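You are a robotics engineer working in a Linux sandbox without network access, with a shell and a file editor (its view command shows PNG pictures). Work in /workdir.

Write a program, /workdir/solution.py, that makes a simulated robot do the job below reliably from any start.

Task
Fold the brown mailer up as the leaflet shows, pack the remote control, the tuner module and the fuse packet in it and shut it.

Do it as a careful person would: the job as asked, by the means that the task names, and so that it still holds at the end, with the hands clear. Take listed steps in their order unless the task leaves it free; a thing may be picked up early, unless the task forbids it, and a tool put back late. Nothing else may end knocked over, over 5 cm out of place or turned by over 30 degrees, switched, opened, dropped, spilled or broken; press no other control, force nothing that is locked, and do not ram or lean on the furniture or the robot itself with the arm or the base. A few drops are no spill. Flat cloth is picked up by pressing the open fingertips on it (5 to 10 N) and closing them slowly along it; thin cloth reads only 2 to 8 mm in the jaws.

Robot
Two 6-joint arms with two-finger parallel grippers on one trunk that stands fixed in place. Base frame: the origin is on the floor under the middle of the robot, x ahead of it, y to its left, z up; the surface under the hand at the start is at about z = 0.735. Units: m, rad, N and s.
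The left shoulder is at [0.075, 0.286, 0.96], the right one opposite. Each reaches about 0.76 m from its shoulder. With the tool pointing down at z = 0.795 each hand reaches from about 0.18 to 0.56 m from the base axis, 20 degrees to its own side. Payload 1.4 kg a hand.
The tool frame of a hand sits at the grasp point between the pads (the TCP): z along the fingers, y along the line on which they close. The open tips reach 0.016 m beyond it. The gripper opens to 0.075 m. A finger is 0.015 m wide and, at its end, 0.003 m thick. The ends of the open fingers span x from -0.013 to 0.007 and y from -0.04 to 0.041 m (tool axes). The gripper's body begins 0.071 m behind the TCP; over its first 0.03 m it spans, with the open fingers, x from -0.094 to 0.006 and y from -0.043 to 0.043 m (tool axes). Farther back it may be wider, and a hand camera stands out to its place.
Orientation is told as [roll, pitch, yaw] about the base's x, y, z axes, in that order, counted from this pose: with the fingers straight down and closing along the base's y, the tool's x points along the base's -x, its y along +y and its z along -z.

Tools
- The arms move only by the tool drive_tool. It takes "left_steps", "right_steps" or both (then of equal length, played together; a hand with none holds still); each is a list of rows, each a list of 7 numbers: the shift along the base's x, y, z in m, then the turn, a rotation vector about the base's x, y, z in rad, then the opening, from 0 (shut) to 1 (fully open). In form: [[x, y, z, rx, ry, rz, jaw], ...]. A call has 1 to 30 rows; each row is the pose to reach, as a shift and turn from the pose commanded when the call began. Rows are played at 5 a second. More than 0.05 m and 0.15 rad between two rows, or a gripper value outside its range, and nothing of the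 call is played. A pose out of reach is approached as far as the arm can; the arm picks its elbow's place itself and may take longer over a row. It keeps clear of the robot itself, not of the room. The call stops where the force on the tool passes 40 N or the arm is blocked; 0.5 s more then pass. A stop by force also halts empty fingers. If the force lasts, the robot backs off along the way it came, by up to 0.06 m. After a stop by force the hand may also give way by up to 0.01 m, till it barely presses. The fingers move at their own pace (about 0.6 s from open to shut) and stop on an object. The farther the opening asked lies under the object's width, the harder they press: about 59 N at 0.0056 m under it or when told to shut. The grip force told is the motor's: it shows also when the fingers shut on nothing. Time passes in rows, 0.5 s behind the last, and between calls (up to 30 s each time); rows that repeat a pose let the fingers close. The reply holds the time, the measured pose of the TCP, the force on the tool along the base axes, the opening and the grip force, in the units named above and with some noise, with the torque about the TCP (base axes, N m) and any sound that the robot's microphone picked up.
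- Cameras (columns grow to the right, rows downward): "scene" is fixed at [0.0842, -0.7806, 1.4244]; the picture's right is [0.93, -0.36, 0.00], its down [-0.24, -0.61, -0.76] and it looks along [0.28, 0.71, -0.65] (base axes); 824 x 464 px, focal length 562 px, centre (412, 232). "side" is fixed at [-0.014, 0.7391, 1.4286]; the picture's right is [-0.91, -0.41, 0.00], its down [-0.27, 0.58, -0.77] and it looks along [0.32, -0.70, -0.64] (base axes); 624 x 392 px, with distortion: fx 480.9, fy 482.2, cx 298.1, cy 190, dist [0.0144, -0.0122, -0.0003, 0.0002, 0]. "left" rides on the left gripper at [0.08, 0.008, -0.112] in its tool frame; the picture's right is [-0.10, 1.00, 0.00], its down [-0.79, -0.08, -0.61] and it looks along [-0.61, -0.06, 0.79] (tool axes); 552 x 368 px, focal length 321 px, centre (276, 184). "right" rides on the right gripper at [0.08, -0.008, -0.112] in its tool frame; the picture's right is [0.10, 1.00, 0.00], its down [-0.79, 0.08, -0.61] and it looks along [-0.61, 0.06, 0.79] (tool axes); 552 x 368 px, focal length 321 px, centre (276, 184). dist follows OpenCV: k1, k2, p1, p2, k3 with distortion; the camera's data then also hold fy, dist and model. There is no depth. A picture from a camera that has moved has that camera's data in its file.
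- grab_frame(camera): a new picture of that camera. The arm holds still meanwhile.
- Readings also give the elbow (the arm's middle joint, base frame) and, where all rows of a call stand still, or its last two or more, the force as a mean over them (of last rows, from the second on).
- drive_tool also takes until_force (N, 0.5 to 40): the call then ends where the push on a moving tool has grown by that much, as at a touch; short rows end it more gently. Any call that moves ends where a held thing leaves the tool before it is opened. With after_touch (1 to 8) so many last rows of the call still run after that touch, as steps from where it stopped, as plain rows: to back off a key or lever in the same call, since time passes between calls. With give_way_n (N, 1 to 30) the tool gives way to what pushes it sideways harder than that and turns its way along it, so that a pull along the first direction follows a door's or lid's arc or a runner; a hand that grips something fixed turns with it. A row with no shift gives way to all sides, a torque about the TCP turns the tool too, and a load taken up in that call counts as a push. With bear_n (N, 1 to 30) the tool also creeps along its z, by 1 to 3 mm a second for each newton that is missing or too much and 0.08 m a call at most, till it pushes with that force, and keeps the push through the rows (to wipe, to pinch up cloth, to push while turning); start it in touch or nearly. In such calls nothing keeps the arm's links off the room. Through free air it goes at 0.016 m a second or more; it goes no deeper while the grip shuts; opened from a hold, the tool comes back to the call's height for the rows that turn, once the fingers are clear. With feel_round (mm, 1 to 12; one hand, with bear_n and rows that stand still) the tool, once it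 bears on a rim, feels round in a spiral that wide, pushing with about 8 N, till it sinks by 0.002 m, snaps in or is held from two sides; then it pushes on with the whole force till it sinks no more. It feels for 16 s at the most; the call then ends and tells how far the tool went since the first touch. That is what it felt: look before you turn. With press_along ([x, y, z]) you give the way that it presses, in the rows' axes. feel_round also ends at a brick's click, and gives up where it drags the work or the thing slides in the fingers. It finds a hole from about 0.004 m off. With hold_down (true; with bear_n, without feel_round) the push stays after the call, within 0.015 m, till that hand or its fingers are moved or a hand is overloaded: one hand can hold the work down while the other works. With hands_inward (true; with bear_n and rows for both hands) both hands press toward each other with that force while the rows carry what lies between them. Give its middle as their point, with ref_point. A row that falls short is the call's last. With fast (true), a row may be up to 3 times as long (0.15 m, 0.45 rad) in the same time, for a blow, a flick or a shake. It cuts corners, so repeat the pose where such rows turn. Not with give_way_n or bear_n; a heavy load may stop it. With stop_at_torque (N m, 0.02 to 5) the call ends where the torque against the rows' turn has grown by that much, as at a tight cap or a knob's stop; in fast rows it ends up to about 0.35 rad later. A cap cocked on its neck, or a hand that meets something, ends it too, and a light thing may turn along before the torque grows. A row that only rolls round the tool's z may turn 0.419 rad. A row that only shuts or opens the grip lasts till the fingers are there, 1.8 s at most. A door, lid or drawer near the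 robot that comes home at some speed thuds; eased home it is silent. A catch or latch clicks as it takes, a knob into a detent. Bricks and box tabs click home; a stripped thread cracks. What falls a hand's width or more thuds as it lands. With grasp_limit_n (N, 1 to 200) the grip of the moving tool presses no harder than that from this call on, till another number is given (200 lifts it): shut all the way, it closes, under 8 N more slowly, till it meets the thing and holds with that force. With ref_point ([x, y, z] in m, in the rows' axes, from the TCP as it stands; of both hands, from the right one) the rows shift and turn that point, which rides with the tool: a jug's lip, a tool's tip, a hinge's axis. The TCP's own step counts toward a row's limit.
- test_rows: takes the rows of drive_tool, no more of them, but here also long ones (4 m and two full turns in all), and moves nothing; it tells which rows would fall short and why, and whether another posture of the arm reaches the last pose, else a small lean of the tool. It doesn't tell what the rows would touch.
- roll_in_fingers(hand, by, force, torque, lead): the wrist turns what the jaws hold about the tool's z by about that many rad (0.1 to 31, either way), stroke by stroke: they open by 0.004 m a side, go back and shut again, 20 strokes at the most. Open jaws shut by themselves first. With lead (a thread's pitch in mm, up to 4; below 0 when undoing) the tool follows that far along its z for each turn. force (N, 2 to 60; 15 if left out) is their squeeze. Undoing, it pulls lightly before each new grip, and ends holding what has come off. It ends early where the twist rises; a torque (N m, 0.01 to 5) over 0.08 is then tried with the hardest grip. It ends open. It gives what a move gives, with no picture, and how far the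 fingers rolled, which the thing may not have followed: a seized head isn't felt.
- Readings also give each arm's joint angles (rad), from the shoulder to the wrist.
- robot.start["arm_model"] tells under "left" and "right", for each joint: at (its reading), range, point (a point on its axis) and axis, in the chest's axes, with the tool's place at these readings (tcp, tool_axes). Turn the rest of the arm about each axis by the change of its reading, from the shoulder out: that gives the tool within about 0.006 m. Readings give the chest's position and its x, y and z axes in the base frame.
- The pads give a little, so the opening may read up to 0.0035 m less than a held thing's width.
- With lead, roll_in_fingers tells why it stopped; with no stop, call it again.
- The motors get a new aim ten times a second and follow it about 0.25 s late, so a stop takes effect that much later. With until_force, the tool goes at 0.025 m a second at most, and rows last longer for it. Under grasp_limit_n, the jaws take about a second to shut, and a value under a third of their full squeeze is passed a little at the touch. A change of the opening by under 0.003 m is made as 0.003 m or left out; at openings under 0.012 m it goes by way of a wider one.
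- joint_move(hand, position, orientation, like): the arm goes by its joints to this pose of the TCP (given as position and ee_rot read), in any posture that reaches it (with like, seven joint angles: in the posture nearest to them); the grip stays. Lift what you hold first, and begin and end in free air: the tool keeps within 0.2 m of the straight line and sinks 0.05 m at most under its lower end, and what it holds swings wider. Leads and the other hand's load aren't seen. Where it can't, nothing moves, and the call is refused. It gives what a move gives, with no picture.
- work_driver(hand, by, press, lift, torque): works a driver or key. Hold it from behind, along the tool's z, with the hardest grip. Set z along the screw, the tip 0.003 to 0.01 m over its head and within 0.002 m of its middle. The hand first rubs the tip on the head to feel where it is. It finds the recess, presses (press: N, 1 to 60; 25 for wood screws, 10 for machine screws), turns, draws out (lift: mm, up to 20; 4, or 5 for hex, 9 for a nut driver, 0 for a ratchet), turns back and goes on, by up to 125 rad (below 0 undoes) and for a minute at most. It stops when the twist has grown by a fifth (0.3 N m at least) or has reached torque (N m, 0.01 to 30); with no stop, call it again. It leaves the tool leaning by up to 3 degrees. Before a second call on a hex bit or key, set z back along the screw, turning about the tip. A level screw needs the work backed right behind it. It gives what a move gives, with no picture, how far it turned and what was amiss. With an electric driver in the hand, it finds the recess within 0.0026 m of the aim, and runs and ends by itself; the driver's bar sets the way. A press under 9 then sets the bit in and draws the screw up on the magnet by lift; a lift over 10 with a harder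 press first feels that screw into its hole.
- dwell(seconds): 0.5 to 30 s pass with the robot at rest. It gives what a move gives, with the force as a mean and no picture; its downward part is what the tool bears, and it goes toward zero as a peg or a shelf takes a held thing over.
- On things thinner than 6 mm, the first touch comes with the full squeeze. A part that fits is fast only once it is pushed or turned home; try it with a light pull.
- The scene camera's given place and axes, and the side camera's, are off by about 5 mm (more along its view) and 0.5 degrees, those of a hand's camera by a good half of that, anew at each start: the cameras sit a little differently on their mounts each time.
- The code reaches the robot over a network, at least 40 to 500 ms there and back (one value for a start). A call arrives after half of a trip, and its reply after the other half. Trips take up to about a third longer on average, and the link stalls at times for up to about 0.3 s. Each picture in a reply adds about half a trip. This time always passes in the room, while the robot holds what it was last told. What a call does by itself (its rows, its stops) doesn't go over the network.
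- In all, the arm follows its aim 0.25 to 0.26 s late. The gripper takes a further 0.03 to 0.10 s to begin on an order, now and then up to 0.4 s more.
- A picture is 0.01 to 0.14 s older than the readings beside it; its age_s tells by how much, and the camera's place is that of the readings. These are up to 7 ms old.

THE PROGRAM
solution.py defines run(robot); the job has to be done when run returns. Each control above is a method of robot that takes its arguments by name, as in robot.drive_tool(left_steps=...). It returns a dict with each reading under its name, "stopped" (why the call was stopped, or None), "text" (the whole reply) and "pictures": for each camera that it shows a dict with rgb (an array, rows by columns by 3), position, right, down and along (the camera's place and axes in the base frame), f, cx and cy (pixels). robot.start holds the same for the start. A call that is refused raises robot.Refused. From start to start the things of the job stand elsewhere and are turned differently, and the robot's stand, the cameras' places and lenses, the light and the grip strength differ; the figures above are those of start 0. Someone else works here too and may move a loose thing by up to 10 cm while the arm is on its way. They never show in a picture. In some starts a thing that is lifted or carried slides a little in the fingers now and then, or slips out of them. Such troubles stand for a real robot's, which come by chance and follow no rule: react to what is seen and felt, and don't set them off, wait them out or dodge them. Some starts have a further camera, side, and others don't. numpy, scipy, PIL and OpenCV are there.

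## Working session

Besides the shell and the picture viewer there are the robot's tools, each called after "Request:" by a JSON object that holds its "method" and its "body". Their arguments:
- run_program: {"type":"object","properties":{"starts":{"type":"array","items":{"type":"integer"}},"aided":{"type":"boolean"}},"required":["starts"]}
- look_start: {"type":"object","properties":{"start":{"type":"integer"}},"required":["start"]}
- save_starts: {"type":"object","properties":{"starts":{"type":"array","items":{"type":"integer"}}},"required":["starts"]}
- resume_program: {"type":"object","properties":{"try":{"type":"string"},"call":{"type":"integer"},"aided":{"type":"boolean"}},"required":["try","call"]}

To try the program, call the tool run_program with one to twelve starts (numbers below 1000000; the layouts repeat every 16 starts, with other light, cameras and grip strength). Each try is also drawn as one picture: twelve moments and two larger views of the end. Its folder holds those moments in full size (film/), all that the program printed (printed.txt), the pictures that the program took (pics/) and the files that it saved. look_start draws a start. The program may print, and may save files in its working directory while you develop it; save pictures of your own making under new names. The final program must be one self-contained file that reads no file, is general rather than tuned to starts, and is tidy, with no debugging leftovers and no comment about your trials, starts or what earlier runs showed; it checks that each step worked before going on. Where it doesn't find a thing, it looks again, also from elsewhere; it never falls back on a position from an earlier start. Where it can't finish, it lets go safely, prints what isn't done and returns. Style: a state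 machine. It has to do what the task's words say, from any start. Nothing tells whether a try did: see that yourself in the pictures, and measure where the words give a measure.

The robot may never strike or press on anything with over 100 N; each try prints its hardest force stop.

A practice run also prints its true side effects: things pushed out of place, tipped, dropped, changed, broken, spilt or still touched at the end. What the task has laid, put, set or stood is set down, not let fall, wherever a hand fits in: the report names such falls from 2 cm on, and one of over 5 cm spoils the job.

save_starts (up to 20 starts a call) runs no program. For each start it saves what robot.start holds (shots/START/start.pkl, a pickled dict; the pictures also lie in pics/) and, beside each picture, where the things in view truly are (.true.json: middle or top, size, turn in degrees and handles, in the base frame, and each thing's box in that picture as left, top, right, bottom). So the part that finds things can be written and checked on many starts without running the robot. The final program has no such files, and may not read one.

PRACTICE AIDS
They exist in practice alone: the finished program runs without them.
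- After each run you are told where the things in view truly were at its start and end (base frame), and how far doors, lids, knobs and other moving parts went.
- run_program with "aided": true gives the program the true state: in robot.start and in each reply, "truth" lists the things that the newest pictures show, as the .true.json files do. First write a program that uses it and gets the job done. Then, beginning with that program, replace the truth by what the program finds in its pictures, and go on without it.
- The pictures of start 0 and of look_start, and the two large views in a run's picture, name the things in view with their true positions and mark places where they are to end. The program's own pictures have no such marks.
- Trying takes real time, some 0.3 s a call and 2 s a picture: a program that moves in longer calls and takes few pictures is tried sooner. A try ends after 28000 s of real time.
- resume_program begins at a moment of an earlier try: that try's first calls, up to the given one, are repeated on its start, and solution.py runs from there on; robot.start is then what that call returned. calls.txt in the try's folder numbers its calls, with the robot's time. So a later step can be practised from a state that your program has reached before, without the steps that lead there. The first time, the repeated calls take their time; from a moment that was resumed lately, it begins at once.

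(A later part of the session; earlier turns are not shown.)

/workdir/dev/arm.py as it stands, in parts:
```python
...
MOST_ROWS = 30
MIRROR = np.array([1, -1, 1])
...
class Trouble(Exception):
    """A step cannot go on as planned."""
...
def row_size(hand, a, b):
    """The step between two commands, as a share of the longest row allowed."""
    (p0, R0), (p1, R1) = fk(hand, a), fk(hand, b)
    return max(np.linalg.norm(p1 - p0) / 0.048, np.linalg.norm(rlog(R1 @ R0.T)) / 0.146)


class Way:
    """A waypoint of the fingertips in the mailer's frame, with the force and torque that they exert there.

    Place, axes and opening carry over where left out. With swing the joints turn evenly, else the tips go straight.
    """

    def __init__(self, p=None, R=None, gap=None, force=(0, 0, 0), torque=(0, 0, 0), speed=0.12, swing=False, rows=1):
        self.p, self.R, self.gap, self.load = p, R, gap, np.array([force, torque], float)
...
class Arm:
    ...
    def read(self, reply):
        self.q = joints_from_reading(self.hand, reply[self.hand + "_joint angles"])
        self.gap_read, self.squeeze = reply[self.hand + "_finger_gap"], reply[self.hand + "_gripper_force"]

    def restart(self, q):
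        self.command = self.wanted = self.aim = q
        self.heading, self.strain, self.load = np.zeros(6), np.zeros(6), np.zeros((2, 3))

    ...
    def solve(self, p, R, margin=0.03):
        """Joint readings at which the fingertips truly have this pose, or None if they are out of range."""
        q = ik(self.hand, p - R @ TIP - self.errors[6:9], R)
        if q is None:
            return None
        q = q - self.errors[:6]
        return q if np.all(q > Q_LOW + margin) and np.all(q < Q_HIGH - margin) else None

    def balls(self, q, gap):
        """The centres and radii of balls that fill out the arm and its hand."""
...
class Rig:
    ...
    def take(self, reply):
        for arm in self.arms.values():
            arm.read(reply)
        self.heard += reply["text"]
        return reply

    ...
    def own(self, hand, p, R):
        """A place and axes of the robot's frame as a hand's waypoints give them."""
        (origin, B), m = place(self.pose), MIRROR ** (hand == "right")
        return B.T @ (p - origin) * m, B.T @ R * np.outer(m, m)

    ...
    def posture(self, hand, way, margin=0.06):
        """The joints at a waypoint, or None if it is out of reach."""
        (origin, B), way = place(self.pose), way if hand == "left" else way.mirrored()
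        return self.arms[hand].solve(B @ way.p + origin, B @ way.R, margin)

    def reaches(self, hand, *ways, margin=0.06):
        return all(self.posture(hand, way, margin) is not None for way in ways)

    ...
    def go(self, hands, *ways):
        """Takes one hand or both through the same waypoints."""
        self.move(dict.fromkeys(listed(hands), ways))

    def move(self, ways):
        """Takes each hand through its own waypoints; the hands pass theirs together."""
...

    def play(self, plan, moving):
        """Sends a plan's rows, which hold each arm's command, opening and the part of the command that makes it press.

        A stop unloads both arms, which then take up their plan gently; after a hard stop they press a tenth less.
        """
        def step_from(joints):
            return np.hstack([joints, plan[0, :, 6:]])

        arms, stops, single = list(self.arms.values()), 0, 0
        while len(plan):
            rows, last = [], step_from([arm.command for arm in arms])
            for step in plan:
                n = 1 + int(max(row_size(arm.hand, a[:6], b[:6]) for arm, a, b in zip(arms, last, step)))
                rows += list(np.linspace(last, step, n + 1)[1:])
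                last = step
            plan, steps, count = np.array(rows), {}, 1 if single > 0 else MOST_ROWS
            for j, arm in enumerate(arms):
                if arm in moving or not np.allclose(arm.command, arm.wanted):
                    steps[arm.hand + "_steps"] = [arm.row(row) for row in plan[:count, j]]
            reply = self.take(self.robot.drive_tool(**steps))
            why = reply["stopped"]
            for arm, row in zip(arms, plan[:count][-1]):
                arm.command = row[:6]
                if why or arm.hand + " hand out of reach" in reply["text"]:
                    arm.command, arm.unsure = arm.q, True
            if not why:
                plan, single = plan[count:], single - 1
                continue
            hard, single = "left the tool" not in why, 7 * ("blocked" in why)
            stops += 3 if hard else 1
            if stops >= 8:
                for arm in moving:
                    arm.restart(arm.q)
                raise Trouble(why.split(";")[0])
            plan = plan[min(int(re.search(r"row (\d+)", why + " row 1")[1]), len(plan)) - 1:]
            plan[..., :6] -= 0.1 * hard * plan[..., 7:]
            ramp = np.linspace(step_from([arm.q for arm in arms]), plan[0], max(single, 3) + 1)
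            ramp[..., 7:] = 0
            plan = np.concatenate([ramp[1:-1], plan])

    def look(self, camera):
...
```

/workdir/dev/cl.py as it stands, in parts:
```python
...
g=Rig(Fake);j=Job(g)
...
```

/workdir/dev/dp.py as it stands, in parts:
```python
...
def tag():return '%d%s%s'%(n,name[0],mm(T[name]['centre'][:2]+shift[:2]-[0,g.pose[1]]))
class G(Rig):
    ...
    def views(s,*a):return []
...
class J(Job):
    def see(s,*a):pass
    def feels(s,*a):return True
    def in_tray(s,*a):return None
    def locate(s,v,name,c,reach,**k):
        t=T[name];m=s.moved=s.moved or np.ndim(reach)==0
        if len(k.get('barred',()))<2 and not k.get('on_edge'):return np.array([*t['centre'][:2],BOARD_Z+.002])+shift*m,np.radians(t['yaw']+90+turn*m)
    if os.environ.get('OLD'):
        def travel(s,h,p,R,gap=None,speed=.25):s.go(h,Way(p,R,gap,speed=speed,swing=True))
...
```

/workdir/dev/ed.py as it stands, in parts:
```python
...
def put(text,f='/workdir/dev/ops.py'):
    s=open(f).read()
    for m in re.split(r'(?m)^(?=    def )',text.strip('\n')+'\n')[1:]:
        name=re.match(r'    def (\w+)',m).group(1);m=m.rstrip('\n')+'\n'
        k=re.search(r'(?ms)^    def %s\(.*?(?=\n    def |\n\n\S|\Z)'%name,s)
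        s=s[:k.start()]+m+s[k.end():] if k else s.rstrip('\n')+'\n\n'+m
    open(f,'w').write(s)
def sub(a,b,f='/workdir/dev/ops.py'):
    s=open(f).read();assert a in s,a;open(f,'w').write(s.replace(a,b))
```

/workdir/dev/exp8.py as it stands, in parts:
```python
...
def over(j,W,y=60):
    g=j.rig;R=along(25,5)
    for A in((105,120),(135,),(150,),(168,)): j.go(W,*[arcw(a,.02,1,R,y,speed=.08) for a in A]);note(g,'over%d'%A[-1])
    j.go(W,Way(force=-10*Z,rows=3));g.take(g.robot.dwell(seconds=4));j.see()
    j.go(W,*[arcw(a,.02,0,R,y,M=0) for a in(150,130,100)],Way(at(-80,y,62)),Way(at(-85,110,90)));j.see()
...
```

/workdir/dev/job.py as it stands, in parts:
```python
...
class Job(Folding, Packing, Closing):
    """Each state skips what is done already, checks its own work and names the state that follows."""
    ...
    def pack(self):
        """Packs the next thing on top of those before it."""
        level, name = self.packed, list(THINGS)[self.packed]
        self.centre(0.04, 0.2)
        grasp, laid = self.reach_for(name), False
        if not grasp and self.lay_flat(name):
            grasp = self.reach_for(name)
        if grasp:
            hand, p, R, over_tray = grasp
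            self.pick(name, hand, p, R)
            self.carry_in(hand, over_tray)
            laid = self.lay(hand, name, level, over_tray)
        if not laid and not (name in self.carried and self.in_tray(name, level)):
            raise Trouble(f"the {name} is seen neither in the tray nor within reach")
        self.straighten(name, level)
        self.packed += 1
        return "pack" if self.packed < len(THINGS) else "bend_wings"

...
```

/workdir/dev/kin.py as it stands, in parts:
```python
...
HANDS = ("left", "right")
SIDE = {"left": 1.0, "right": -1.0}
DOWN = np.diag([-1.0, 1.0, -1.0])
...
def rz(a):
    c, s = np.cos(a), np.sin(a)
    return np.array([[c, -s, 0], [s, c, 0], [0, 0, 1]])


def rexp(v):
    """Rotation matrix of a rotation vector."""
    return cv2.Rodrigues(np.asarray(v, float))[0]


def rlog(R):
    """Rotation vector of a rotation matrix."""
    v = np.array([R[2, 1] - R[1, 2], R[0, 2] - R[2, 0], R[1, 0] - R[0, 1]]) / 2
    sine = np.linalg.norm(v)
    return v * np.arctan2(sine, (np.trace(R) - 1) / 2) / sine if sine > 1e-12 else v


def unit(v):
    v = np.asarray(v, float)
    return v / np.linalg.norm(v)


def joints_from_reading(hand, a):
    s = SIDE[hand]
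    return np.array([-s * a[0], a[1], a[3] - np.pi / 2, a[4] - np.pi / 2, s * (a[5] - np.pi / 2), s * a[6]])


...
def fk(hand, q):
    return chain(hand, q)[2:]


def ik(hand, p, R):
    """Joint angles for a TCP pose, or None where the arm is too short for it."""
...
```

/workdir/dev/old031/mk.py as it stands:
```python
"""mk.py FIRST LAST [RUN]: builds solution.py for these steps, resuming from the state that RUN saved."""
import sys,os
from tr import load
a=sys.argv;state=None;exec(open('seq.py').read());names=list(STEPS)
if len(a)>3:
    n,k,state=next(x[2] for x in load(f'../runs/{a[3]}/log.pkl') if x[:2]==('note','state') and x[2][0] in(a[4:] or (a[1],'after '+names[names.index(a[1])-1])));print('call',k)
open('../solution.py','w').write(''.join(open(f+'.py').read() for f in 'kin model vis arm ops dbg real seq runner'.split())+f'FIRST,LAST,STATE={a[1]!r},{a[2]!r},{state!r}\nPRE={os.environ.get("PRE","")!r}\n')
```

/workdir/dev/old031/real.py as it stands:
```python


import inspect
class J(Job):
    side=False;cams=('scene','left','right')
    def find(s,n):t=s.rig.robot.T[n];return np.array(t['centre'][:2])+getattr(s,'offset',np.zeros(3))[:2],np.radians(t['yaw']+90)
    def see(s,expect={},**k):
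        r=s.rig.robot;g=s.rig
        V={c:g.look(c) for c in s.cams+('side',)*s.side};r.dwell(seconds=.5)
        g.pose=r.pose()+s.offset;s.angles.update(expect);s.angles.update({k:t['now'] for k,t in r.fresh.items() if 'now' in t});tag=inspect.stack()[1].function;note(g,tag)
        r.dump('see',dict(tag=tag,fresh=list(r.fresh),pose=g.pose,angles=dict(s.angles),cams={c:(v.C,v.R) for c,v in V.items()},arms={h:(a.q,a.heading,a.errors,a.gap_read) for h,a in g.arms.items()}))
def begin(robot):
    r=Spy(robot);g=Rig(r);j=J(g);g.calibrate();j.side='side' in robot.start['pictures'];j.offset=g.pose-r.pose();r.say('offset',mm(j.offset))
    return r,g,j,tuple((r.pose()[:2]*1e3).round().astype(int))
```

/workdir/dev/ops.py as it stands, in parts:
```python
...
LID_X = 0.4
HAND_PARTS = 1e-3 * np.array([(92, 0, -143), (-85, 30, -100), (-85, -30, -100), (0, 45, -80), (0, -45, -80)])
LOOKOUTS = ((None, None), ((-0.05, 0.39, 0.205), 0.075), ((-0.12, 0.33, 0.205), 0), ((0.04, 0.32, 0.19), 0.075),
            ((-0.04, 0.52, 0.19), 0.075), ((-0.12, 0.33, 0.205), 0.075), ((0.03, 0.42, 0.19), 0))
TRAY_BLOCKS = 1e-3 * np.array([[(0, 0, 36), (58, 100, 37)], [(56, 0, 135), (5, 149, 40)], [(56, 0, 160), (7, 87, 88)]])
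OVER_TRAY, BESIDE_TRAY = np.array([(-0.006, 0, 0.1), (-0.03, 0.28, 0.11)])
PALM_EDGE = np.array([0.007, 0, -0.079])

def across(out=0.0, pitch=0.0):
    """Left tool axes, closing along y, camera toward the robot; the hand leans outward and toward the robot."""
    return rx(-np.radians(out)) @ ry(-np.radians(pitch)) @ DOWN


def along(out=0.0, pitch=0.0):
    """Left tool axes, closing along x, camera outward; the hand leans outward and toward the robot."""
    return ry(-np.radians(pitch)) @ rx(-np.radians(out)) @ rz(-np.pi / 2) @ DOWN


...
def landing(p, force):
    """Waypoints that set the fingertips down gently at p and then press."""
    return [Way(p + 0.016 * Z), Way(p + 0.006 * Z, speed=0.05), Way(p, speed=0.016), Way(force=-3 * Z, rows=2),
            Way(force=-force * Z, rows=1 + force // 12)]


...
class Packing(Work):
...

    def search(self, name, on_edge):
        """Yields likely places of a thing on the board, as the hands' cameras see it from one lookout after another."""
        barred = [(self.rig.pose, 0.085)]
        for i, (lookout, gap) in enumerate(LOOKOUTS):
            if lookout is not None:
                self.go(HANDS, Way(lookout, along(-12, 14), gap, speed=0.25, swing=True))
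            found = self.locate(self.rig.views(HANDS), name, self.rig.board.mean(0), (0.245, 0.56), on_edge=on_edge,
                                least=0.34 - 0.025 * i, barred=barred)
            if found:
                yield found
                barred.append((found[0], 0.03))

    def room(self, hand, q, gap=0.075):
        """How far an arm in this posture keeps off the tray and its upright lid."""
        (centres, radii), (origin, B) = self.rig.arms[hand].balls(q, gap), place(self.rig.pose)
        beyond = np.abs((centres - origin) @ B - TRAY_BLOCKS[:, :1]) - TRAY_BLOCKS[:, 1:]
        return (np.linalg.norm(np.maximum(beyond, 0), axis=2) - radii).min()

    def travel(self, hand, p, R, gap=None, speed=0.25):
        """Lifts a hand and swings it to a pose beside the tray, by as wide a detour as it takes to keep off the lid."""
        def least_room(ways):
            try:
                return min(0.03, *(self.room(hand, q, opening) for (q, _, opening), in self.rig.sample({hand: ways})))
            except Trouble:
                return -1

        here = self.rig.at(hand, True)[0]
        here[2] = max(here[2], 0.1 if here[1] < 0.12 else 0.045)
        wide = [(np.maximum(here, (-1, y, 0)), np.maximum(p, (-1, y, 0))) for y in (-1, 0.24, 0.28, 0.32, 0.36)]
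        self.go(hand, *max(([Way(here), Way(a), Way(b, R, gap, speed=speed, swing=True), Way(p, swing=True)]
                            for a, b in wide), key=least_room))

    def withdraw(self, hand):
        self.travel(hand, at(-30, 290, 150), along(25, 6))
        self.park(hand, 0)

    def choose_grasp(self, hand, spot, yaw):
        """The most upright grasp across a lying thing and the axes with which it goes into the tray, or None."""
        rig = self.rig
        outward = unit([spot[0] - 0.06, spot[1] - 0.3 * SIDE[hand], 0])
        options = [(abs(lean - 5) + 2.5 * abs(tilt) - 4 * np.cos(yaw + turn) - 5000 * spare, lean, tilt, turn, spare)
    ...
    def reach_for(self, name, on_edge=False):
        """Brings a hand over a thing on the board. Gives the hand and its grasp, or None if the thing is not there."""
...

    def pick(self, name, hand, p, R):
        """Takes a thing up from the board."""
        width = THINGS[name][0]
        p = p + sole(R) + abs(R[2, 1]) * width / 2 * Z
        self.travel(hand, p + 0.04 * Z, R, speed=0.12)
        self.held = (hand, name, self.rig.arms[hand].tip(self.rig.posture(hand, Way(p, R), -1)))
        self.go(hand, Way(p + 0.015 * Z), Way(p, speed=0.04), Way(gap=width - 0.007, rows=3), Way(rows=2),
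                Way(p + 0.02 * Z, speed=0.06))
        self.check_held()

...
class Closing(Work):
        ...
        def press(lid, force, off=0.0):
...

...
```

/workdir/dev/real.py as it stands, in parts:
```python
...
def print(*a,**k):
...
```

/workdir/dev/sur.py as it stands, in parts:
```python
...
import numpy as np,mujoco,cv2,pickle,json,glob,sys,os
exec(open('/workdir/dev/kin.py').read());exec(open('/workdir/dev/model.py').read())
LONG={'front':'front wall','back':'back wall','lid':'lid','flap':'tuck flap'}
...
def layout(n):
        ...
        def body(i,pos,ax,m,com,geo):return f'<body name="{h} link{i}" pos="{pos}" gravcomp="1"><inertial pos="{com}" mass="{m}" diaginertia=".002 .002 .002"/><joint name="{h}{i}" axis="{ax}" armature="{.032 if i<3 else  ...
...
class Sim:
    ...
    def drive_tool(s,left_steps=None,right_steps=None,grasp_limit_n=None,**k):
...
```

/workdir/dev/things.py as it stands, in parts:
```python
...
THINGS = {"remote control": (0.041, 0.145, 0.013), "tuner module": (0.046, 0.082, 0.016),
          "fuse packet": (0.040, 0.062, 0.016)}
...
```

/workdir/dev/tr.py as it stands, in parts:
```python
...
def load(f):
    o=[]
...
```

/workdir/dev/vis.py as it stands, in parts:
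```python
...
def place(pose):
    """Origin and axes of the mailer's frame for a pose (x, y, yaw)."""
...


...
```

```bash
cd /workdir/dev && cat real.py | cut -c1-330; cat mk.py | cut -c1-250
```

```text
import inspect,traceback,base64,builtins
class Stop(Exception):pass
def short(k):return ''.join(w[0] for w in k.split()) if ' ' in k else k
_Fit=Fit
def Fit(views,expected,spread):
    cams=[(v.name,v.C,v.R,v.grey) for v in views];f=_Fit(views,expected,spread);r=SPY;g=RIG
    if AIDED:r.dwell(seconds=.5)
    st=[x.function for x in inspect.stack()[2:4]];true=f.figures.copy()
    if AIDED:
        if not hasattr(g,'offset'):g.offset=g.pose-r.pose()
        p=r.pose()+g.offset;true=np.array([p[0]*1e3,p[1]*1e3,np.degrees(p[2])]+[r.fresh[k]['now'] if k in r.fresh else f.figures[i+3] for i,k in enumerate(FIGURES[3:])])
    else:r.T.update({k:{'now':a} for k,a in zip(FIGURES[3:],true[3:])})
    e=f.figures-true
    r.say(st[0],'(%.0f,%.0f,%.0f)'%tuple(true[:3]),r.angles(),*['q%.2f'%f.quality]*int(f.quality<.68),*['?%s%+.0f'%(short(FIGURES[k]),e[k]) for k in range(19) if abs(e[k])>(3.5,3.5,1.5,3,5)[min(k,4)]])
    r.dump('see',dict(tag=st[0],fresh=list(r.fresh),true=true,expected=expected,spread=spread,got=f.figures,cams=cams,arms={h:(a.q,a.heading,a.errors,a.gap_read) for h,a in g.arms.items()},pose=np.array([*true[:2]/1e3,np.radians(true[2])])))
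    return f
_look=Rig.look
def look(s,c):v=_look(s,c);v.name=c;return v
Rig.look=look
_find=find_thing
def find_thing(views,name,size,centre,reach,**lim):
    f=_find(views,name,size,centre,reach,**lim);t=SPY.T.get(name)
    SPY.dump('find',dict(name=name,centre=centre,reach=reach,lim=lim,cams=[(v.name,v.C,v.R,v.grey,np.packbits(v.free>.5)) for v in views],got=f))
    SPY.say('find',name[:4]+'/edge'*(size[0]<.02),reach[1],f and (mm(f[0][:2]-t['centre'][:2]-RIG.offset[:2])+'%.0f'%((np.degrees(f[1])-t['yaw'])%180-90) if t else '')+' at'+mm(f[0][:2]-RIG.pose[:2]));return f
def print(*a,**k):
    if 'file' in k:builtins.print(*a,**k)
    else:SPY.say('TROUBLE',*a,[f.name for f in traceback.extract_tb(__import__('sys').exc_info()[2])][2:5])
def run(robot):
    global SPY,RIG,AIDED
    r=SPY=Spy(robot);AIDED='truth' in robot.start
    if STATE:
        g=RIG=Rig.__new__(Rig);g.robot=r;j=Job(g);A,G,JJ,r.T,r.n=pickle.loads(base64.b64decode(STATE));g.__dict__.update(G);j.__dict__.update(JJ);g.arms={};r.angles()
        for h in HANDS:g.arms[h]=Arm.__new__(Arm);g.arms[h].__dict__.update(A[h])
    else:g=RIG=Rig(r);j=Job(g)
    names=list(STATES)
    def wrap(n,f):
        def state(s):
            r.dump('state',(n,r.n,base64.b64encode(pickle.dumps(({h:a.__dict__ for h,a in g.arms.items()},{k:v for k,v in g.__dict__.items() if k not in('robot','arms')},{k:v for k,v in j.__dict__.items() if k not in('rig','go')},r.T,r.n))).decode()))
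            if n=='place_blank':r.say('cal',[(len(a.sights),round(a.misfit)) for a in g.arms.values()],list(g.greys)[2:])
            if names.index(n)>names.index(LAST):raise Stop
            r.say('==',n,r.n);return f(s)
        return state
    exec(PRE,globals(),dict(r=r,g=g,j=j))
    for n in names:setattr(Job,n,wrap(n,getattr(Job,n)))
    try:r.say('END',j.work(FIRST))
    except Stop:r.say('END stop')
    except Exception:r.say('CRASH',traceback.format_exc()[-500:])
"""mk.py FIRST LAST [RUN [K]]: builds solution.py for these states, resuming from the Kth start of FIRST in RUN. mk.py final: the real one."""
import sys,os
from tr import load
a=sys.argv;state=None;parts=''.join(open(f+'.py').read() for f in 'kin model vis fit things arm ops job'.split())
if len(a)>3:
    n,k,state=[x[2] for x in load('../runs/%s/log.pkl'%a[3].replace('s','_start')) if x[:2]==('note','state') and x[2][0]==a[1]][int(a[4]) if len(a)>4 else 0];print('call',k)
if a[1]!='final':parts+=open('dbg.py').read()+open('real.py').read()+f'FIRST,LAST,STATE={a[1]!r},{a[2]!r},{state!r}\nPRE={os.environ.get("PRE","")!r}\n'
compile(parts,'solution','exec');open('../solution.py','w').write(parts)
```

```bash
cd /workdir/dev && cat > /tmp/b312.py <<'E'
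from tr import *
import base64,sys
np.set_printoptions(precision=3,suppress=True,linewidth=200)
for d in sys.argv[1:]:
  L=load(d+'/log.pkl');err=None;cmd={}
  for n,k,r in L:
    if n=='note':
        if k=='state':A=pickle.loads(base64.b64decode(r[2]))[0];err={h:A[h]['errors'] for h in HANDS};st=r[0]
        continue
    if n=='joint_move': cmd[k['hand']]=(np.array(k['position']),Rot.from_euler('xyz',k['orientation']).as_matrix()@DOWN)
    if n=='drive_tool':
      for h in HANDS:
        q=joints_from_reading(h,r[h+'_joint angles'])
        if r['stopped']:cmd[h]=fk(h,q);continue
        if h+'_steps' not in k:continue
        S=np.array(k[h+'_steps']);p0,R0=cmd[h];P=[(p0+s[:3],rexp(s[3:6])@R0) for s in S];cmd[h]=P[-1]
        if st=='pack' and S[0,6]>.99 and .42<S[-1,6]<.53 and len(S)<16:
            e=err[h]
            def tip(q):p,R=fk(h,q+e[:6]);return p+e[6:9]+R@[0,0,.015],R
            p,R=tip(q)
            print(d[-3:],r['t'],h[0],'tip after lift',p-[0,0,.746],'ytilt %.0f'%np.degrees(np.arcsin(R[2,1])),'xtilt %.0f'%np.degrees(np.arcsin(R[2,0])),'gap %.1f'%(r[h+'_finger_gap']*1e3),'cmd z',np.array([tip(ik(h,*x))[0][2]-.746 for x in P[3:]])*1000//1)
E
PYTHONPATH=$PYTHONPATH:. python3 /tmp/b312.py ../runs/046_start{312,322,330,331,332,333,334,335}; python3 mv.py 046s312:464; cat mv.py
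```

```text
312 401.6 l tip after lift [0.41  0.391 0.022] ytilt -1 xtilt -4 gap 41.0 cmd z [-9. -9. -9. -9. -9. -9. 27. 37. 37.]
312 436.2 r tip after lift [ 0.568 -0.278  0.03 ] ytilt 10 xtilt -5 gap 38.9 cmd z [-15. -16. -16. -16. -16. -16.  13.  41.  51.  52.]
312 469.9 r tip after lift [ 0.617 -0.279  0.034] ytilt 20 xtilt -5 gap 38.9 cmd z [-13. -13. -13. -13. -13. -13.  17.  47.  57.  58.]
312 503.8 r tip after lift [ 0.617 -0.279  0.034] ytilt 20 xtilt -5 gap 38.6 cmd z [-13. -13. -13. -13. -13. -13.  17.  47.  57.  58.]
312 538.2 r tip after lift [ 0.616 -0.279  0.035] ytilt 20 xtilt -4 gap 38.9 cmd z [-13. -13. -13. -13. -13. -13.  17.  47.  57.  58.]
322 499.5 l tip after lift [0.464 0.346 0.026] ytilt -0 xtilt -4 gap 41.0 cmd z [-15. -15. -15. -15. -15. -15.  32.  42.  42.]
322 535.1 r tip after lift [ 0.589 -0.307  0.02 ] ytilt 0 xtilt -24 gap 45.4 cmd z [-18. -19. -19. -19. -19. -19.  10.  38.  48.  49.]
322 573.2 r tip after lift [ 0.376 -0.501  0.024] ytilt -0 xtilt -5 gap 39.2 cmd z [-13. -13. -13. -13. -13. -13.  29.  39.  39.]
322 611.2 r tip after lift [ 0.379 -0.502  0.025] ytilt -0 xtilt -5 gap 38.9 cmd z [-13. -13. -13. -13. -13. -13.  29.  40.  39.]
330 625.4 l tip after lift [0.477 0.345 0.021] ytilt -1 xtilt -5 gap 41.3 cmd z [-13. -13. -13. -13. -13. -13.  30.  40.  40.]
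330 664.9 r tip after lift [ 0.634 -0.375  0.021] ytilt 0 xtilt -24 gap 45.2 cmd z [-19. -19. -19. -19. -19. -19.  10.  40.  50.  51.]
330 703.0 r tip after lift [ 0.634 -0.379  0.029] ytilt -1 xtilt -25 gap 39.4 cmd z [-19. -19. -19. -19. -19. -19.  10.  39.  49.  50.]
330 735.9 r tip after lift [ 0.683 -0.402  0.019] ytilt 0 xtilt -39 gap 45.2 cmd z [-20. -20. -20. -20. -20. -20.  11.  42.  52.  53.]
330 769.6 r tip after lift [ 0.422 -0.419  0.024] ytilt -0 xtilt -4 gap 39.0 cmd z [-11. -11. -11. -11. -11. -11.  28.  38.  38.]
331 479.0 l tip after lift [0.334 0.37  0.025] ytilt -0 xtilt -5 gap 41.1 cmd z [-8. -7. -7. -7. -7. -7. 25. 35. 34.]
331 522.7 r tip after lift [ 0.504 -0.37   0.022] ytilt 0 xtilt -4 gap 45.6 cmd z [-17. -16. -16. -16. -16. -16.   9.  34.  44.  44.]
331 565.1 r tip after lift [ 0.367 -0.418  0.026] ytilt -0 xtilt -5 gap 39.1 cmd z [-9. -9. -9. -9. -9. -9. 26. 36. 36.]
332 402.8 l tip after lift [0.408 0.425 0.025] ytilt 0 xtilt -5 gap 41.2 cmd z [-11. -11. -11. -11. -11. -11.  28.  38.  38.]
332 437.5 r tip after lift [ 0.522 -0.218  0.022] ytilt -0 xtilt -4 gap 45.1 cmd z [-17. -17. -17. -17. -17. -17.   8.  34.  44.  44.]
332 472.3 r tip after lift [ 0.376 -0.425  0.026] ytilt -0 xtilt -4 gap 38.9 cmd z [-9. -9. -9. -9. -9. -9. 26. 36. 36.]
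333 436.4 l tip after lift [0.431 0.409 0.024] ytilt -0 xtilt -5 gap 41.2 cmd z [-11. -11. -11. -11. -11. -11.  28.  39.  38.]
333 472.6 r tip after lift [ 0.478 -0.377  0.021] ytilt -0 xtilt -4 gap 45.3 cmd z [-13. -13. -13. -13. -13. -13.  30.  40.  40.]
333 508.3 r tip after lift [ 0.31  -0.367  0.024] ytilt -0 xtilt -5 gap 32.7 cmd z [-4. -4. -4. -4. -4. -4. 21. 31. 31.]
333 535.2 r tip after lift [ 0.388 -0.394  0.024] ytilt 0 xtilt -5 gap 39.1 cmd z [-7. -7. -7. -7. -7. -7. 25. 35. 35.]
334 447.2 l tip after lift [0.366 0.344 0.023] ytilt 0 xtilt -5 gap 41.1 cmd z [-8. -8. -8. -8. -8. -8. 25. 35. 35.]
334 486.4 r tip after lift [ 0.573 -0.333  0.026] ytilt -0 xtilt -20 gap 45.2 cmd z [-18. -18. -18. -18. -18. -18.   9.  37.  47.  48.]
334 525.7 r tip after lift [ 0.444 -0.413  0.024] ytilt -0 xtilt -5 gap 39.4 cmd z [-14. -14. -14. -14. -14. -14.  30.  40.  40.]
334 563.2 r tip after lift [ 0.419 -0.4    0.025] ytilt -1 xtilt -5 gap 39.1 cmd z [-12. -12. -12. -12. -12. -12.  28.  38.  38.]
335 453.5 l tip after lift [0.46  0.421 0.023] ytilt 1 xtilt -5 gap 41.3 cmd z [-16. -16. -16. -16. -16. -16.   8.  33.  43.  43.]
335 492.9 r tip after lift [ 0.603 -0.3    0.027] ytilt -14 xtilt -5 gap 46.7 cmd z [-14. -15. -15. -15. -15. -15.  14.  44.  54.  55.]
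335 531.9 r tip after lift [ 0.435 -0.311  0.026] ytilt -0 xtilt -5 gap 38.9 cmd z [-13. -13. -13. -13. -13. -13.  30.  40.  40.]
"""mv.py RUN:t ...: the pictures of the look nearest to these times, one row each."""
from tr import *
rows=[];C={}
for a in sys.argv[1:]:
    d,T=a.split(':');d=d.replace('s','_start');P=[];t=0
    for n,k,r in C.setdefault(d,load('../runs/'+d+'/log.pkl')):
        if n=='grab_frame':P.append((t,k['camera'],r['pictures'][k['camera']]['rgb']))
        elif n!='note':t=r.get('t') or t
    row=[]
    for cam in('scene','left','right'):
        t,c,im=min((p for p in P if p[1]==cam),key=lambda p:abs(p[0]+1.5-float(T)))
        im=cv2.resize(im[60:360,190:640] if cam=='scene' else im,(420,280),interpolation=cv2.INTER_AREA)[...,::-1];im=np.clip(im*(215/np.percentile(im,97)),0,255).astype(np.uint8).copy();cv2.putText(im,'%s %.0f %s'%(d[9:],t,c),(4,14),0,.5,(0,255,255),1);row.append(im)
    rows.append(np.hstack(row))
cv2.imwrite('../v.png',np.vstack(rows))
```

View /workdir/v.png

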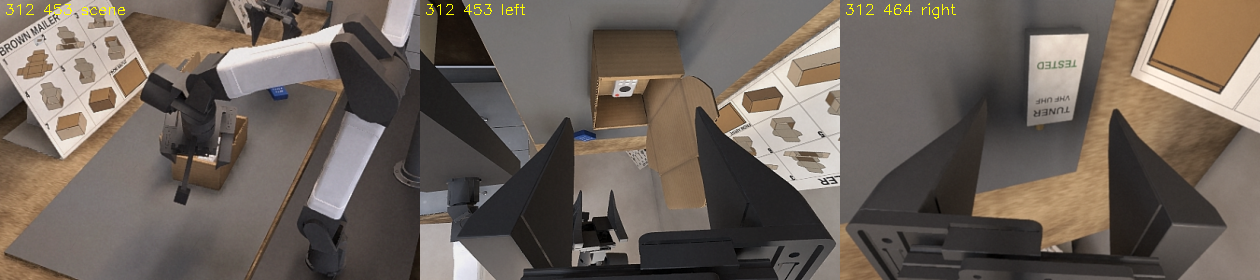

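```bash
cd /workdir/dev && cat ed.py && grep -n "def limbs" -A12 vis.py model.py && cat cl.py | head -20 | cut -c1-200 && python3 - <<'E'
exec(open('cl.py').read())
for n in range(16):
    T=layout(n);print(n,np.round(T['brown mailer']['centre'][:2],2),*[(k[0],*np.round(T[k]['centre'][:2],2).tolist(),round(T[k]['yaw'])) for k in THINGS])
print({k:(np.round(t['centre'],2).tolist(),t.get('size'),t.get('yaw')) for k,t in T.items() if 'mailer ' not in k and 'centre' in t})
E
```

```text
"""put('name', text): replaces a method in ops.py, or adds it at the end."""
import re
def put(text,f='/workdir/dev/ops.py'):
    s=open(f).read()
    for m in re.split(r'(?m)^(?=    def )',text.strip('\n')+'\n')[1:]:
        name=re.match(r'    def (\w+)',m).group(1);m=m.rstrip('\n')+'\n'
        k=re.search(r'(?ms)^    def %s\(.*?(?=\n    def |\n\n\S|\Z)'%name,s)
        s=s[:k.start()]+m+s[k.end():] if k else s.rstrip('\n')+'\n\n'+m
    open(f,'w').write(s)
def sub(a,b,f='/workdir/dev/ops.py'):
    s=open(f).read();assert a in s,a;open(f,'w').write(s.replace(a,b))
vis.py:21:def limbs(joints, axes, p, R):
vis.py-22-    """The ends and radii of rods that fill out an arm and its camera."""
vis.py-23-    return ((joints[1], joints[2], 0.06), (joints[2], joints[3], 0.06), (joints[3], joints[4], 0.05),
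vis.py-24-            (joints[4], joints[4] + 0.07 * axes[4], 0.042), (joints[4], joints[4] + 0.06 * R[:, 2], 0.042),
vis.py-25-            (p + R @ [-0.02, 0, -0.125], p + R @ [0.08, 0, -0.125], 0.014),
vis.py-26-            (p + R @ [0.08, 0, -0.12], p + R @ [0.09, 0, -0.128], 0.027))
vis.py-27-
vis.py-28-
vis.py-29-class View:
vis.py-30-    """A picture with its camera, and which of its pixels are free of the robot's own parts."""
vis.py-31-
vis.py-32-    def __init__(self, picture):
vis.py-33-        self.rgb = picture["rgb"]
from sur import *
for f in('vis','fit','things','arm','ops','job','dbg'):exec(compile(open(f'/workdir/dev/{f}.py').read(),f,'exec'))
class Fake:start=pickle.load(open('/workdir/shots/0/start.pkl','rb'))
g=Rig(Fake);j=Job(g)
def cmd(h,w,load=True):
    a=g.arms[h];w=w if h=='left' else w.mirrored();q,l,_=g.stretch(a,w,(a.aim,a.load,a.gap))[2];a.aim=q;a.heading*=0;return a.lead(q,l*load)
0 [ 0.32 -0.02] ('r', 0.42, 0.39, 67) ('t', 0.51, -0.39, 96) ('f', 0.27, -0.41, -114)
1 [ 0.41 -0.1 ] ('r', 0.4, 0.27, 8) ('t', 0.57, -0.33, -23) ('f', 0.41, -0.46, 109)
2 [ 0.41 -0.09] ('r', 0.47, 0.34, -163) ('t', 0.6, -0.32, 122) ('f', 0.39, -0.51, 56)
3 [0.36 0.1 ] ('r', 0.4, 0.49, 94) ('t', 0.56, -0.26, 95) ('f', 0.28, -0.24, 47)
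4 [ 0.32 -0.02] ('r', 0.41, 0.37, -4) ('t', 0.48, -0.26, 171) ('f', 0.4, -0.43, 85)
5 [ 0.42 -0.02] ('r', 0.42, 0.37, -68) ('t', 0.6, -0.34, 10) ('f', 0.55, -0.44, 62)
6 [ 0.31 -0.04] ('r', 0.32, 0.36, -44) ('t', 0.47, -0.28, -169) ('f', 0.27, -0.37, -103)
7 [ 0.41 -0.03] ('r', 0.4, 0.33, 65) ('t', 0.54, -0.39, 32) ('f', 0.38, -0.35, -96)
8 [0.36 0.  ] ('r', 0.42, 0.39, -159) ('t', 0.57, -0.28, 179) ('f', 0.36, -0.35, -142)
9 [ 0.42 -0.02] ('r', 0.45, 0.37, -163) ('t', 0.62, -0.25, -112) ('f', 0.54, -0.43, 12)
10 [ 0.46 -0.03] ('r', 0.48, 0.34, 27) ('t', 0.62, -0.38, 97) ('f', 0.42, -0.42, -88)
11 [ 0.36 -0.  ] ('r', 0.35, 0.37, 121) ('t', 0.52, -0.37, 142) ('f', 0.39, -0.41, 145)
12 [ 0.37 -0.02] ('r', 0.41, 0.4, 123) ('t', 0.52, -0.24, 100) ('f', 0.38, -0.44, -29)
13 [ 0.36 -0.  ] ('r', 0.44, 0.42, -142) ('t', 0.47, -0.37, 106) ('f', 0.3, -0.36, 150)
14 [ 0.37 -0.07] ('r', 0.37, 0.34, 83) ('t', 0.58, -0.33, -142) ('f', 0.45, -0.41, -147)
15 [0.41 0.04] ('r', 0.47, 0.42, 109) ('t', 0.62, -0.3, -157) ('f', 0.44, -0.31, -99)
{'brown mailer': ([0.41, 0.04, 0.75], [0.196, 0.113, 0.003], -89.0), 'remote control': ([0.47, 0.42, 0.75], [0.042, 0.146, 0.016], 109.0), 'tuner module': ([0.62, -0.3, 0.75], [0.046, 0.092, 0.016], -157.0), 'fuse packet': ([0.44, -0.31, 0.75], [0.04, 0.062, 0.016], -99.0), 'black work board': ([0.49, 0.04, 0.74], [0.86, 0.47, 0.011], -89.0)}
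```

```bash
cd /workdir/dev && cat > /tmp/moves.py <<'E'
from tr import *
import glob,base64
np.set_printoptions(precision=3,suppress=True,linewidth=200)
N=0
for f in sorted(glob.glob('../runs/03[689]*/log.pkl')+glob.glob('../runs/04[26]*/log.pkl')):
    L=load(f);last={};N+=1;o=[];st=''
    for n,k,r in L:
        if n=='note':
            if k=='state':st=r[0]
            continue
        for t in r.get('truth',[]):
            if t['name']=='brown mailer' and 'b' not in last:last['b']=np.array(t['centre'])
            if t['name'] in('tuner module','remote control','fuse packet'):
                c=np.append(t['centre'],t['yaw']);l=last.get(t['name'])
                if l is not None and abs(c[2]-.754)<.002 and abs(l[2]-.754)<.002 and np.hypot(*(c-l)[:2])>.015:o.append('%s %s %s->%s d%.0f turn%.0f edge%.0f'%(st[:4],t['name'][0],l[:2],c[:2],np.hypot(*(c-l)[:2])*1e3,(c[3]-l[3]+90)%180-90,1e3*(last['b'][0]+.315-c[0])))
                last[t['name']]=c
    if o:print(f.split('/')[2],*o[:2])
print(N)
E
PYTHONPATH=$PYTHONPATH:. python3 /tmp/moves.py
```

```text
036_start58 pack t [ 0.625 -0.382]->[ 0.662 -0.409] d46 turn-4 edge114
038_start68 crea t [ 0.477 -0.262]->[ 0.455 -0.317] d59 turn1 edge177
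038_start69 pack t [ 0.591 -0.333]->[ 0.52  -0.284] d86 turn9 edge212
039_start89 pack t [ 0.62  -0.247]->[ 0.651 -0.211] d48 turn6 edge81
042_start302 pack t [ 0.579 -0.333]->[ 0.597 -0.294] d43 turn-6 edge85 pack t [ 0.597 -0.294]->[ 0.611 -0.263] d34 turn0 edge71
046_start312 pack t [ 0.576 -0.282]->[ 0.627 -0.281] d51 turn0 edge48
046_start330 pack t [ 0.621 -0.38 ]->[ 0.668 -0.416] d59 turn3 edge108
046_start333 pack f [ 0.304 -0.357]->[ 0.373 -0.38 ] d73 turn1 edge303
60
```

```bash
cd /workdir/dev && diff -q ops.py old046/ops.py; diff -q arm.py old046/arm.py; python3 - <<'E'
from ed import *
A='/workdir/dev/arm.py'
sub('''    return max(np.linalg.norm(p1 - p0) / 0.048, np.linalg.norm(rlog(R1 @ R0.T)) / 0.146)
''','''    return max(np.linalg.norm(p1 - p0) / 0.048, np.linalg.norm(rlog(R1 @ R0.T)) / 0.146)


def rows_between(start, end):
    """The fewest even rows that take both arms from one pair of commands to the next."""
    rows = [start, end]
    while any(row_size(hand, a[:6], b[:6]) >= 1 for step in zip(rows, rows[1:]) for hand, a, b in zip(HANDS, *step)):
        rows = list(np.linspace(start, end, len(rows) + 1))
    return rows[1:]
''',A)
put('''
    def play(self, plan, moving):
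        """Sends a plan's rows, which hold each arm's command, opening and the part of the command that makes it press.

        A stop unloads both arms, which then take up their plan gently; after a hard stop they press a tenth less.
        A row that falls short is passed over.
        """
        def step_from(joints):
            return np.hstack([joints, plan[0, :, 6:]])

        arms, stops, single = list(self.arms.values()), 0, 0
        while len(plan):
            ends = [step_from([arm.command for arm in arms]), *plan]
            plan = np.array([row for start, end in zip(ends, ends[1:]) for row in rows_between(start, end)])
            sent = plan[:1 if single > 0 else MOST_ROWS]
            steps = {arm.hand + "_steps": [arm.row(row) for row in sent[:, j]]
                     for j, arm in enumerate(arms) if arm in moving or not np.allclose(arm.command, arm.wanted)}
            reply = self.take(self.robot.drive_tool(**steps))
            why = reply["stopped"] or "".join(re.findall(r"\\w+ hand out of reach.*", reply["text"]))
            played = min(int(re.search(r"row (\\d+)", why + " row 1")[1]), len(sent)) if why else len(sent)
            for arm, row in zip(arms, sent[played - 1]):
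                arm.command = row[:6]
                if reply["stopped"] or arm.hand + " hand out of reach" in why:
                    arm.command, arm.unsure = arm.q, True
                    if not reply["stopped"] and played == len(plan):
                        arm.restart(arm.q)
            hard = bool(reply["stopped"]) and "left the tool" not in why
            stops, single = stops + bool(why) + 2 * hard, 7 * ("blocked" in why) if why else single - 1
            if stops >= 8:
                for arm in moving:
                    arm.restart(arm.q)
                raise Trouble(why.split(";")[0])
            if not reply["stopped"]:
                plan = plan[played:]
                continue
            plan = plan[played - 1:]
            plan[..., :6] -= 0.1 * hard * plan[..., 7:]
            ramp = np.linspace(step_from([arm.q for arm in arms]), plan[0], max(single, 3) + 1)
            ramp[..., 7:] = 0
            plan = np.concatenate([ramp[1:-1], plan])
''',A)
E
cat rp.py | cut -c1-220
```

```text
"""rp.py FILE RUNsSTART [noside]: replays a logged try through FILE; prints how far the calls keep their shape and a hash of them."""
import sys,importlib.util,hashlib
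from tr import load,np
spec=importlib.util.spec_from_file_location('sol',sys.argv[1]);S=importlib.util.module_from_spec(spec);spec.loader.exec_module(S)
L=[x for x in load('../runs/%s/log.pkl'%sys.argv[2].replace('s','_start')) if x[0] not in('note','dwell')];H=hashlib.md5()
def end(w):print(sys.argv[2],w,r.i,'of',len(L)-1,'worst %.4f'%r.worst,H.hexdigest()[:6]);sys.exit()
class R:
    Refused=type('Refused',(Exception,),{});i=0;worst=0
    start=L[0][2]
    def __getattr__(s,n):
        def f(**k):
            s.i+=1;m,K,r=L[min(s.i,len(L)-1)]
            if m!=n or set(k)!=set(K) or k.get('camera')!=K.get('camera'):end('DIFFERS')
            for a in k:
                if a.endswith('steps'):
                    H.update(np.round(k[a],5).tobytes())
                    if np.shape(k[a])==np.shape(K[a]):s.worst=max(s.worst,np.abs(np.subtract(k[a],K[a])).max())
            return r
        return f
r=R();r.start.pop('truth',None)
if len(sys.argv)>3:r.start['pictures'].pop('side',None)
S.print=lambda *a:0;S.run(r);end('whole')
```

```bash
cd /workdir/dev && python3 - <<'E'
from ed import *
A='/workdir/dev/arm.py'
put('''
    def play(self, plan, moving):
        """Plays a plan's rows, which hold each arm's command, opening and the part of the command that makes it press.

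        A stop unloads both arms, which then take up their plan gently; after a hard stop they press a tenth less.
        A row that falls short is passed over.
        """
        def step_from(joints):
            return np.hstack([joints, plan[0, :, 6:]])

        arms, stops, single = list(self.arms.values()), 0, 0
        while len(plan):
            ends = [step_from([arm.command for arm in arms]), *plan]
            plan = np.array([row for start, end in zip(ends, ends[1:]) for row in rows_between(start, end)])
            played, why, short = self.send(plan[:1 if single > 0 else MOST_ROWS], moving)
            hard = bool(why) and "left the tool" not in why
            stops += 3 if hard else bool(why or short)
            if stops >= 8:
                for arm in moving:
                    arm.restart(arm.q)
                raise Trouble(why.split(";")[0] if why else "the robot is in its own way")
            if why:
                plan, single = plan[played - 1:], 7 * ("blocked" in why)
                plan[..., :6] -= 0.1 * hard * plan[..., 7:]
                ramp = np.linspace(step_from([arm.q for arm in arms]), plan[0], max(single, 3) + 1)
                ramp[..., 7:] = 0
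                plan = np.concatenate([ramp[1:-1], plan])
            else:
                plan, single = plan[played:], single - 1
        for arm in short:
            arm.restart(arm.q)
''',A)
sub('''    def play(self, plan, moving):
''','''    def send(self, rows, moving):
        """Drives through rows; gives how many were played, why they were stopped and the arms that fell short."""
        arms = list(self.arms.values())
        steps = {arm.hand + "_steps": [arm.row(row) for row in rows[:, j]]
                 for j, arm in enumerate(arms) if arm in moving or not np.allclose(arm.command, arm.wanted)}
        reply = self.take(self.robot.drive_tool(**steps))
        why, short = reply["stopped"], [arm for arm in arms if arm.hand + " hand out of reach" in reply["text"]]
        if why or short:
            rows = rows[:max(int(re.search(r"row (\\d+)", f"{why or reply['text']} row 1")[1]), 1)]
        for arm, row in zip(arms, rows[-1]):
            arm.command = row[:6]
            if why or arm in short:
                arm.command, arm.unsure = arm.q, True
        return len(rows), why, short

    def play(self, plan, moving):
''',A)

sub('''HAND_PARTS = 1e-3 * np.array([(92, 0, -143), (-85, 30, -100), (-85, -30, -100), (0, 45, -80), (0, -45, -80)])
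''','')
sub('''PALM_EDGE = np.array''','''BODY_BLOCKS = 1e-3 * np.array([[(0, 0, 825), (150, 1000, 40)], [(0, 0, 1000), (70, 70, 500)]])
STEEPEST = 10
PALM_EDGE = np.array''')
put('''
    def search(self, name, on_edge):
        """Yields likely places of a thing on the board, as the hands' cameras see it from one lookout after another."""
        rig, barred = self.rig, [(self.rig.pose, 0.085)]
        for i, (lookout, gap) in enumerate(LOOKOUTS):
            if lookout is not None:
                ways = [Way(np.array(lookout), rz(turn) @ along(-12, 14), gap, speed=0.25, swing=True)
                        for turn in (0, 0.2, 0.4, 0.6)]
                rig.move({hand: [next((way for way in ways if rig.reaches(hand, way, margin=-0.03)), Way())]
                          for hand in HANDS})
            found = self.locate(rig.views(HANDS), name, rig.board.mean(0), (0.245, 0.56), on_edge=on_edge,
                                least=0.34 - 0.025 * i, barred=barred)
            if found:
                yield found
                barred.append((found[0], 0.03))

    def room(self, hand, q, gap=0.075):
        """How far an arm in this posture keeps off the tray, its upright lid and the robot's body."""
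        (centres, radii), (origin, B) = self.rig.arms[hand].balls(q, gap), place(self.rig.pose)
        beyond = np.vstack([np.abs(points - blocks[:, :1]) - blocks[:, 1:]
                            for points, blocks in (((centres - origin) @ B, TRAY_BLOCKS), (centres, BODY_BLOCKS))])
        return (np.linalg.norm(np.maximum(beyond, 0), axis=2) - radii).min()

    def choose_grasp(self, hand, spot, yaw):
        """The most upright grasp across a lying thing and the axes with which it goes into the tray, or None."""
        def cost(option):
            lean, tilt, turn, spare = option
            return abs(lean - 5) + 2.5 * abs(tilt) + 90 * (abs(tilt) > STEEPEST) - 4 * np.cos(yaw + turn) - 5000 * spare

        rig = self.rig
        outward = unit([spot[0] - 0.06, spot[1] - 0.3 * SIDE[hand], 0])
        options = product(range(-25, 46, 5), range(-30, 31, 5), (0, np.pi), (0.02, 0.004, -0.012))
        for lean, tilt, turn, spare in sorted(options, key=cost):
            R, beyond = rz(yaw + turn) @ across(tilt, lean), spot + spare * outward
            postures = (rig.arms[hand].solve(p + z * Z, R, 0.1) for p in (spot, beyond) for z in (0, 0.05))
            if (all(q is not None and self.room(hand, q) > spare for q in postures)
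                    and rig.reaches(hand, *(Way(p, along(lean, 12)) for p in (BESIDE_TRAY, OVER_TRAY)), margin=0)):
                return (*rig.own(hand, spot, R), along(lean, 12))
        return None
''')
sub('''    def pick(self, name, hand, p, R):
''','''    def rake(self, name, hand, p, R):
        """Draws a thing toward the hand if the jaws would stand too steeply across it; tells whether it did."""
        def free(start, axes):
            postures = (self.rig.posture(hand, Way(start + shift, axes)) for shift in (0.04 * Z, 0, stroke))
            return all(q is not None and self.room(hand, q, 0) > 0 for q in postures)

        if abs(R[2, 1]) < np.sin(np.radians(STEEPEST + 2)):
            return False
        way = -np.sign(R[2, 1]) * unit(R[:, 1] * (1, 1, 0))
        start, stroke = p - (THINGS[name][0] / 2 + 0.02) * way, 0.08 * way
        leaning = (rexp(np.radians(more) * np.cross(Z, way)) @ R for more in range(0, 26, 5))
        axes = next((axes for axes in leaning if free(start, axes)), None)
        if axes is None:
            return False
        self.travel(hand, start + 0.04 * Z, axes, 0, speed=0.12)
        self.go(hand, *landing(start, 2), Way(start + stroke, force=1.5 * way - 2 * Z, speed=0.04),
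                Way(start + stroke - 0.012 * way), Way(start + stroke - 0.012 * way + 0.04 * Z))
        self.withdraw(hand)
        return True

    def pick(self, name, hand, p, R):
''')
sub('import re\n','import re\nfrom itertools import product\n','/workdir/dev/kin.py')
sub('''            grasp = self.reach_for(name)
        if grasp:
''','''            grasp = self.reach_for(name)
        if grasp and self.rake(name, *grasp[:3]):
            grasp = self.reach_for(name)
        if grasp:
''','/workdir/dev/job.py')
s=open('dp.py').read()
s=s.replace("    if os.environ.get('OLD')","""    def rake(s,name,h,p,R):
        global shift
        r=Job.rake(s,name,h,p,R)
        if r:bad['raked',''].append(tag());shift=shift+place(g.pose)[1]@(-np.sign(R[2,1])*unit(R[:,1]*(1,1,0))*MIRROR**(h=='right'))*.07
        return r
    def pick(s,name,h,p,R):
        if abs(R[2,1])>.21:bad['steep',''].append(tag()+'%.0f'%np.degrees(np.arcsin(R[2,1])))
        Job.pick(s,name,h,p,R)
    if os.environ.get('OLD')""")
open('dp.py','w').write(s)
E
time SH=0 python3 dp.py 2 7; time python3 dp.py 4 7
```

```text
96 picks
192 picks
('raked', '') 4 5t(638,-355) 9t(713,-203) 15t(655,-264) 15t(685,-309)
real	0m10.904s
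user	0m10.521s
sys	0m0.467s

real	0m24.627s
user	0m24.025s
sys	0m0.800s
```

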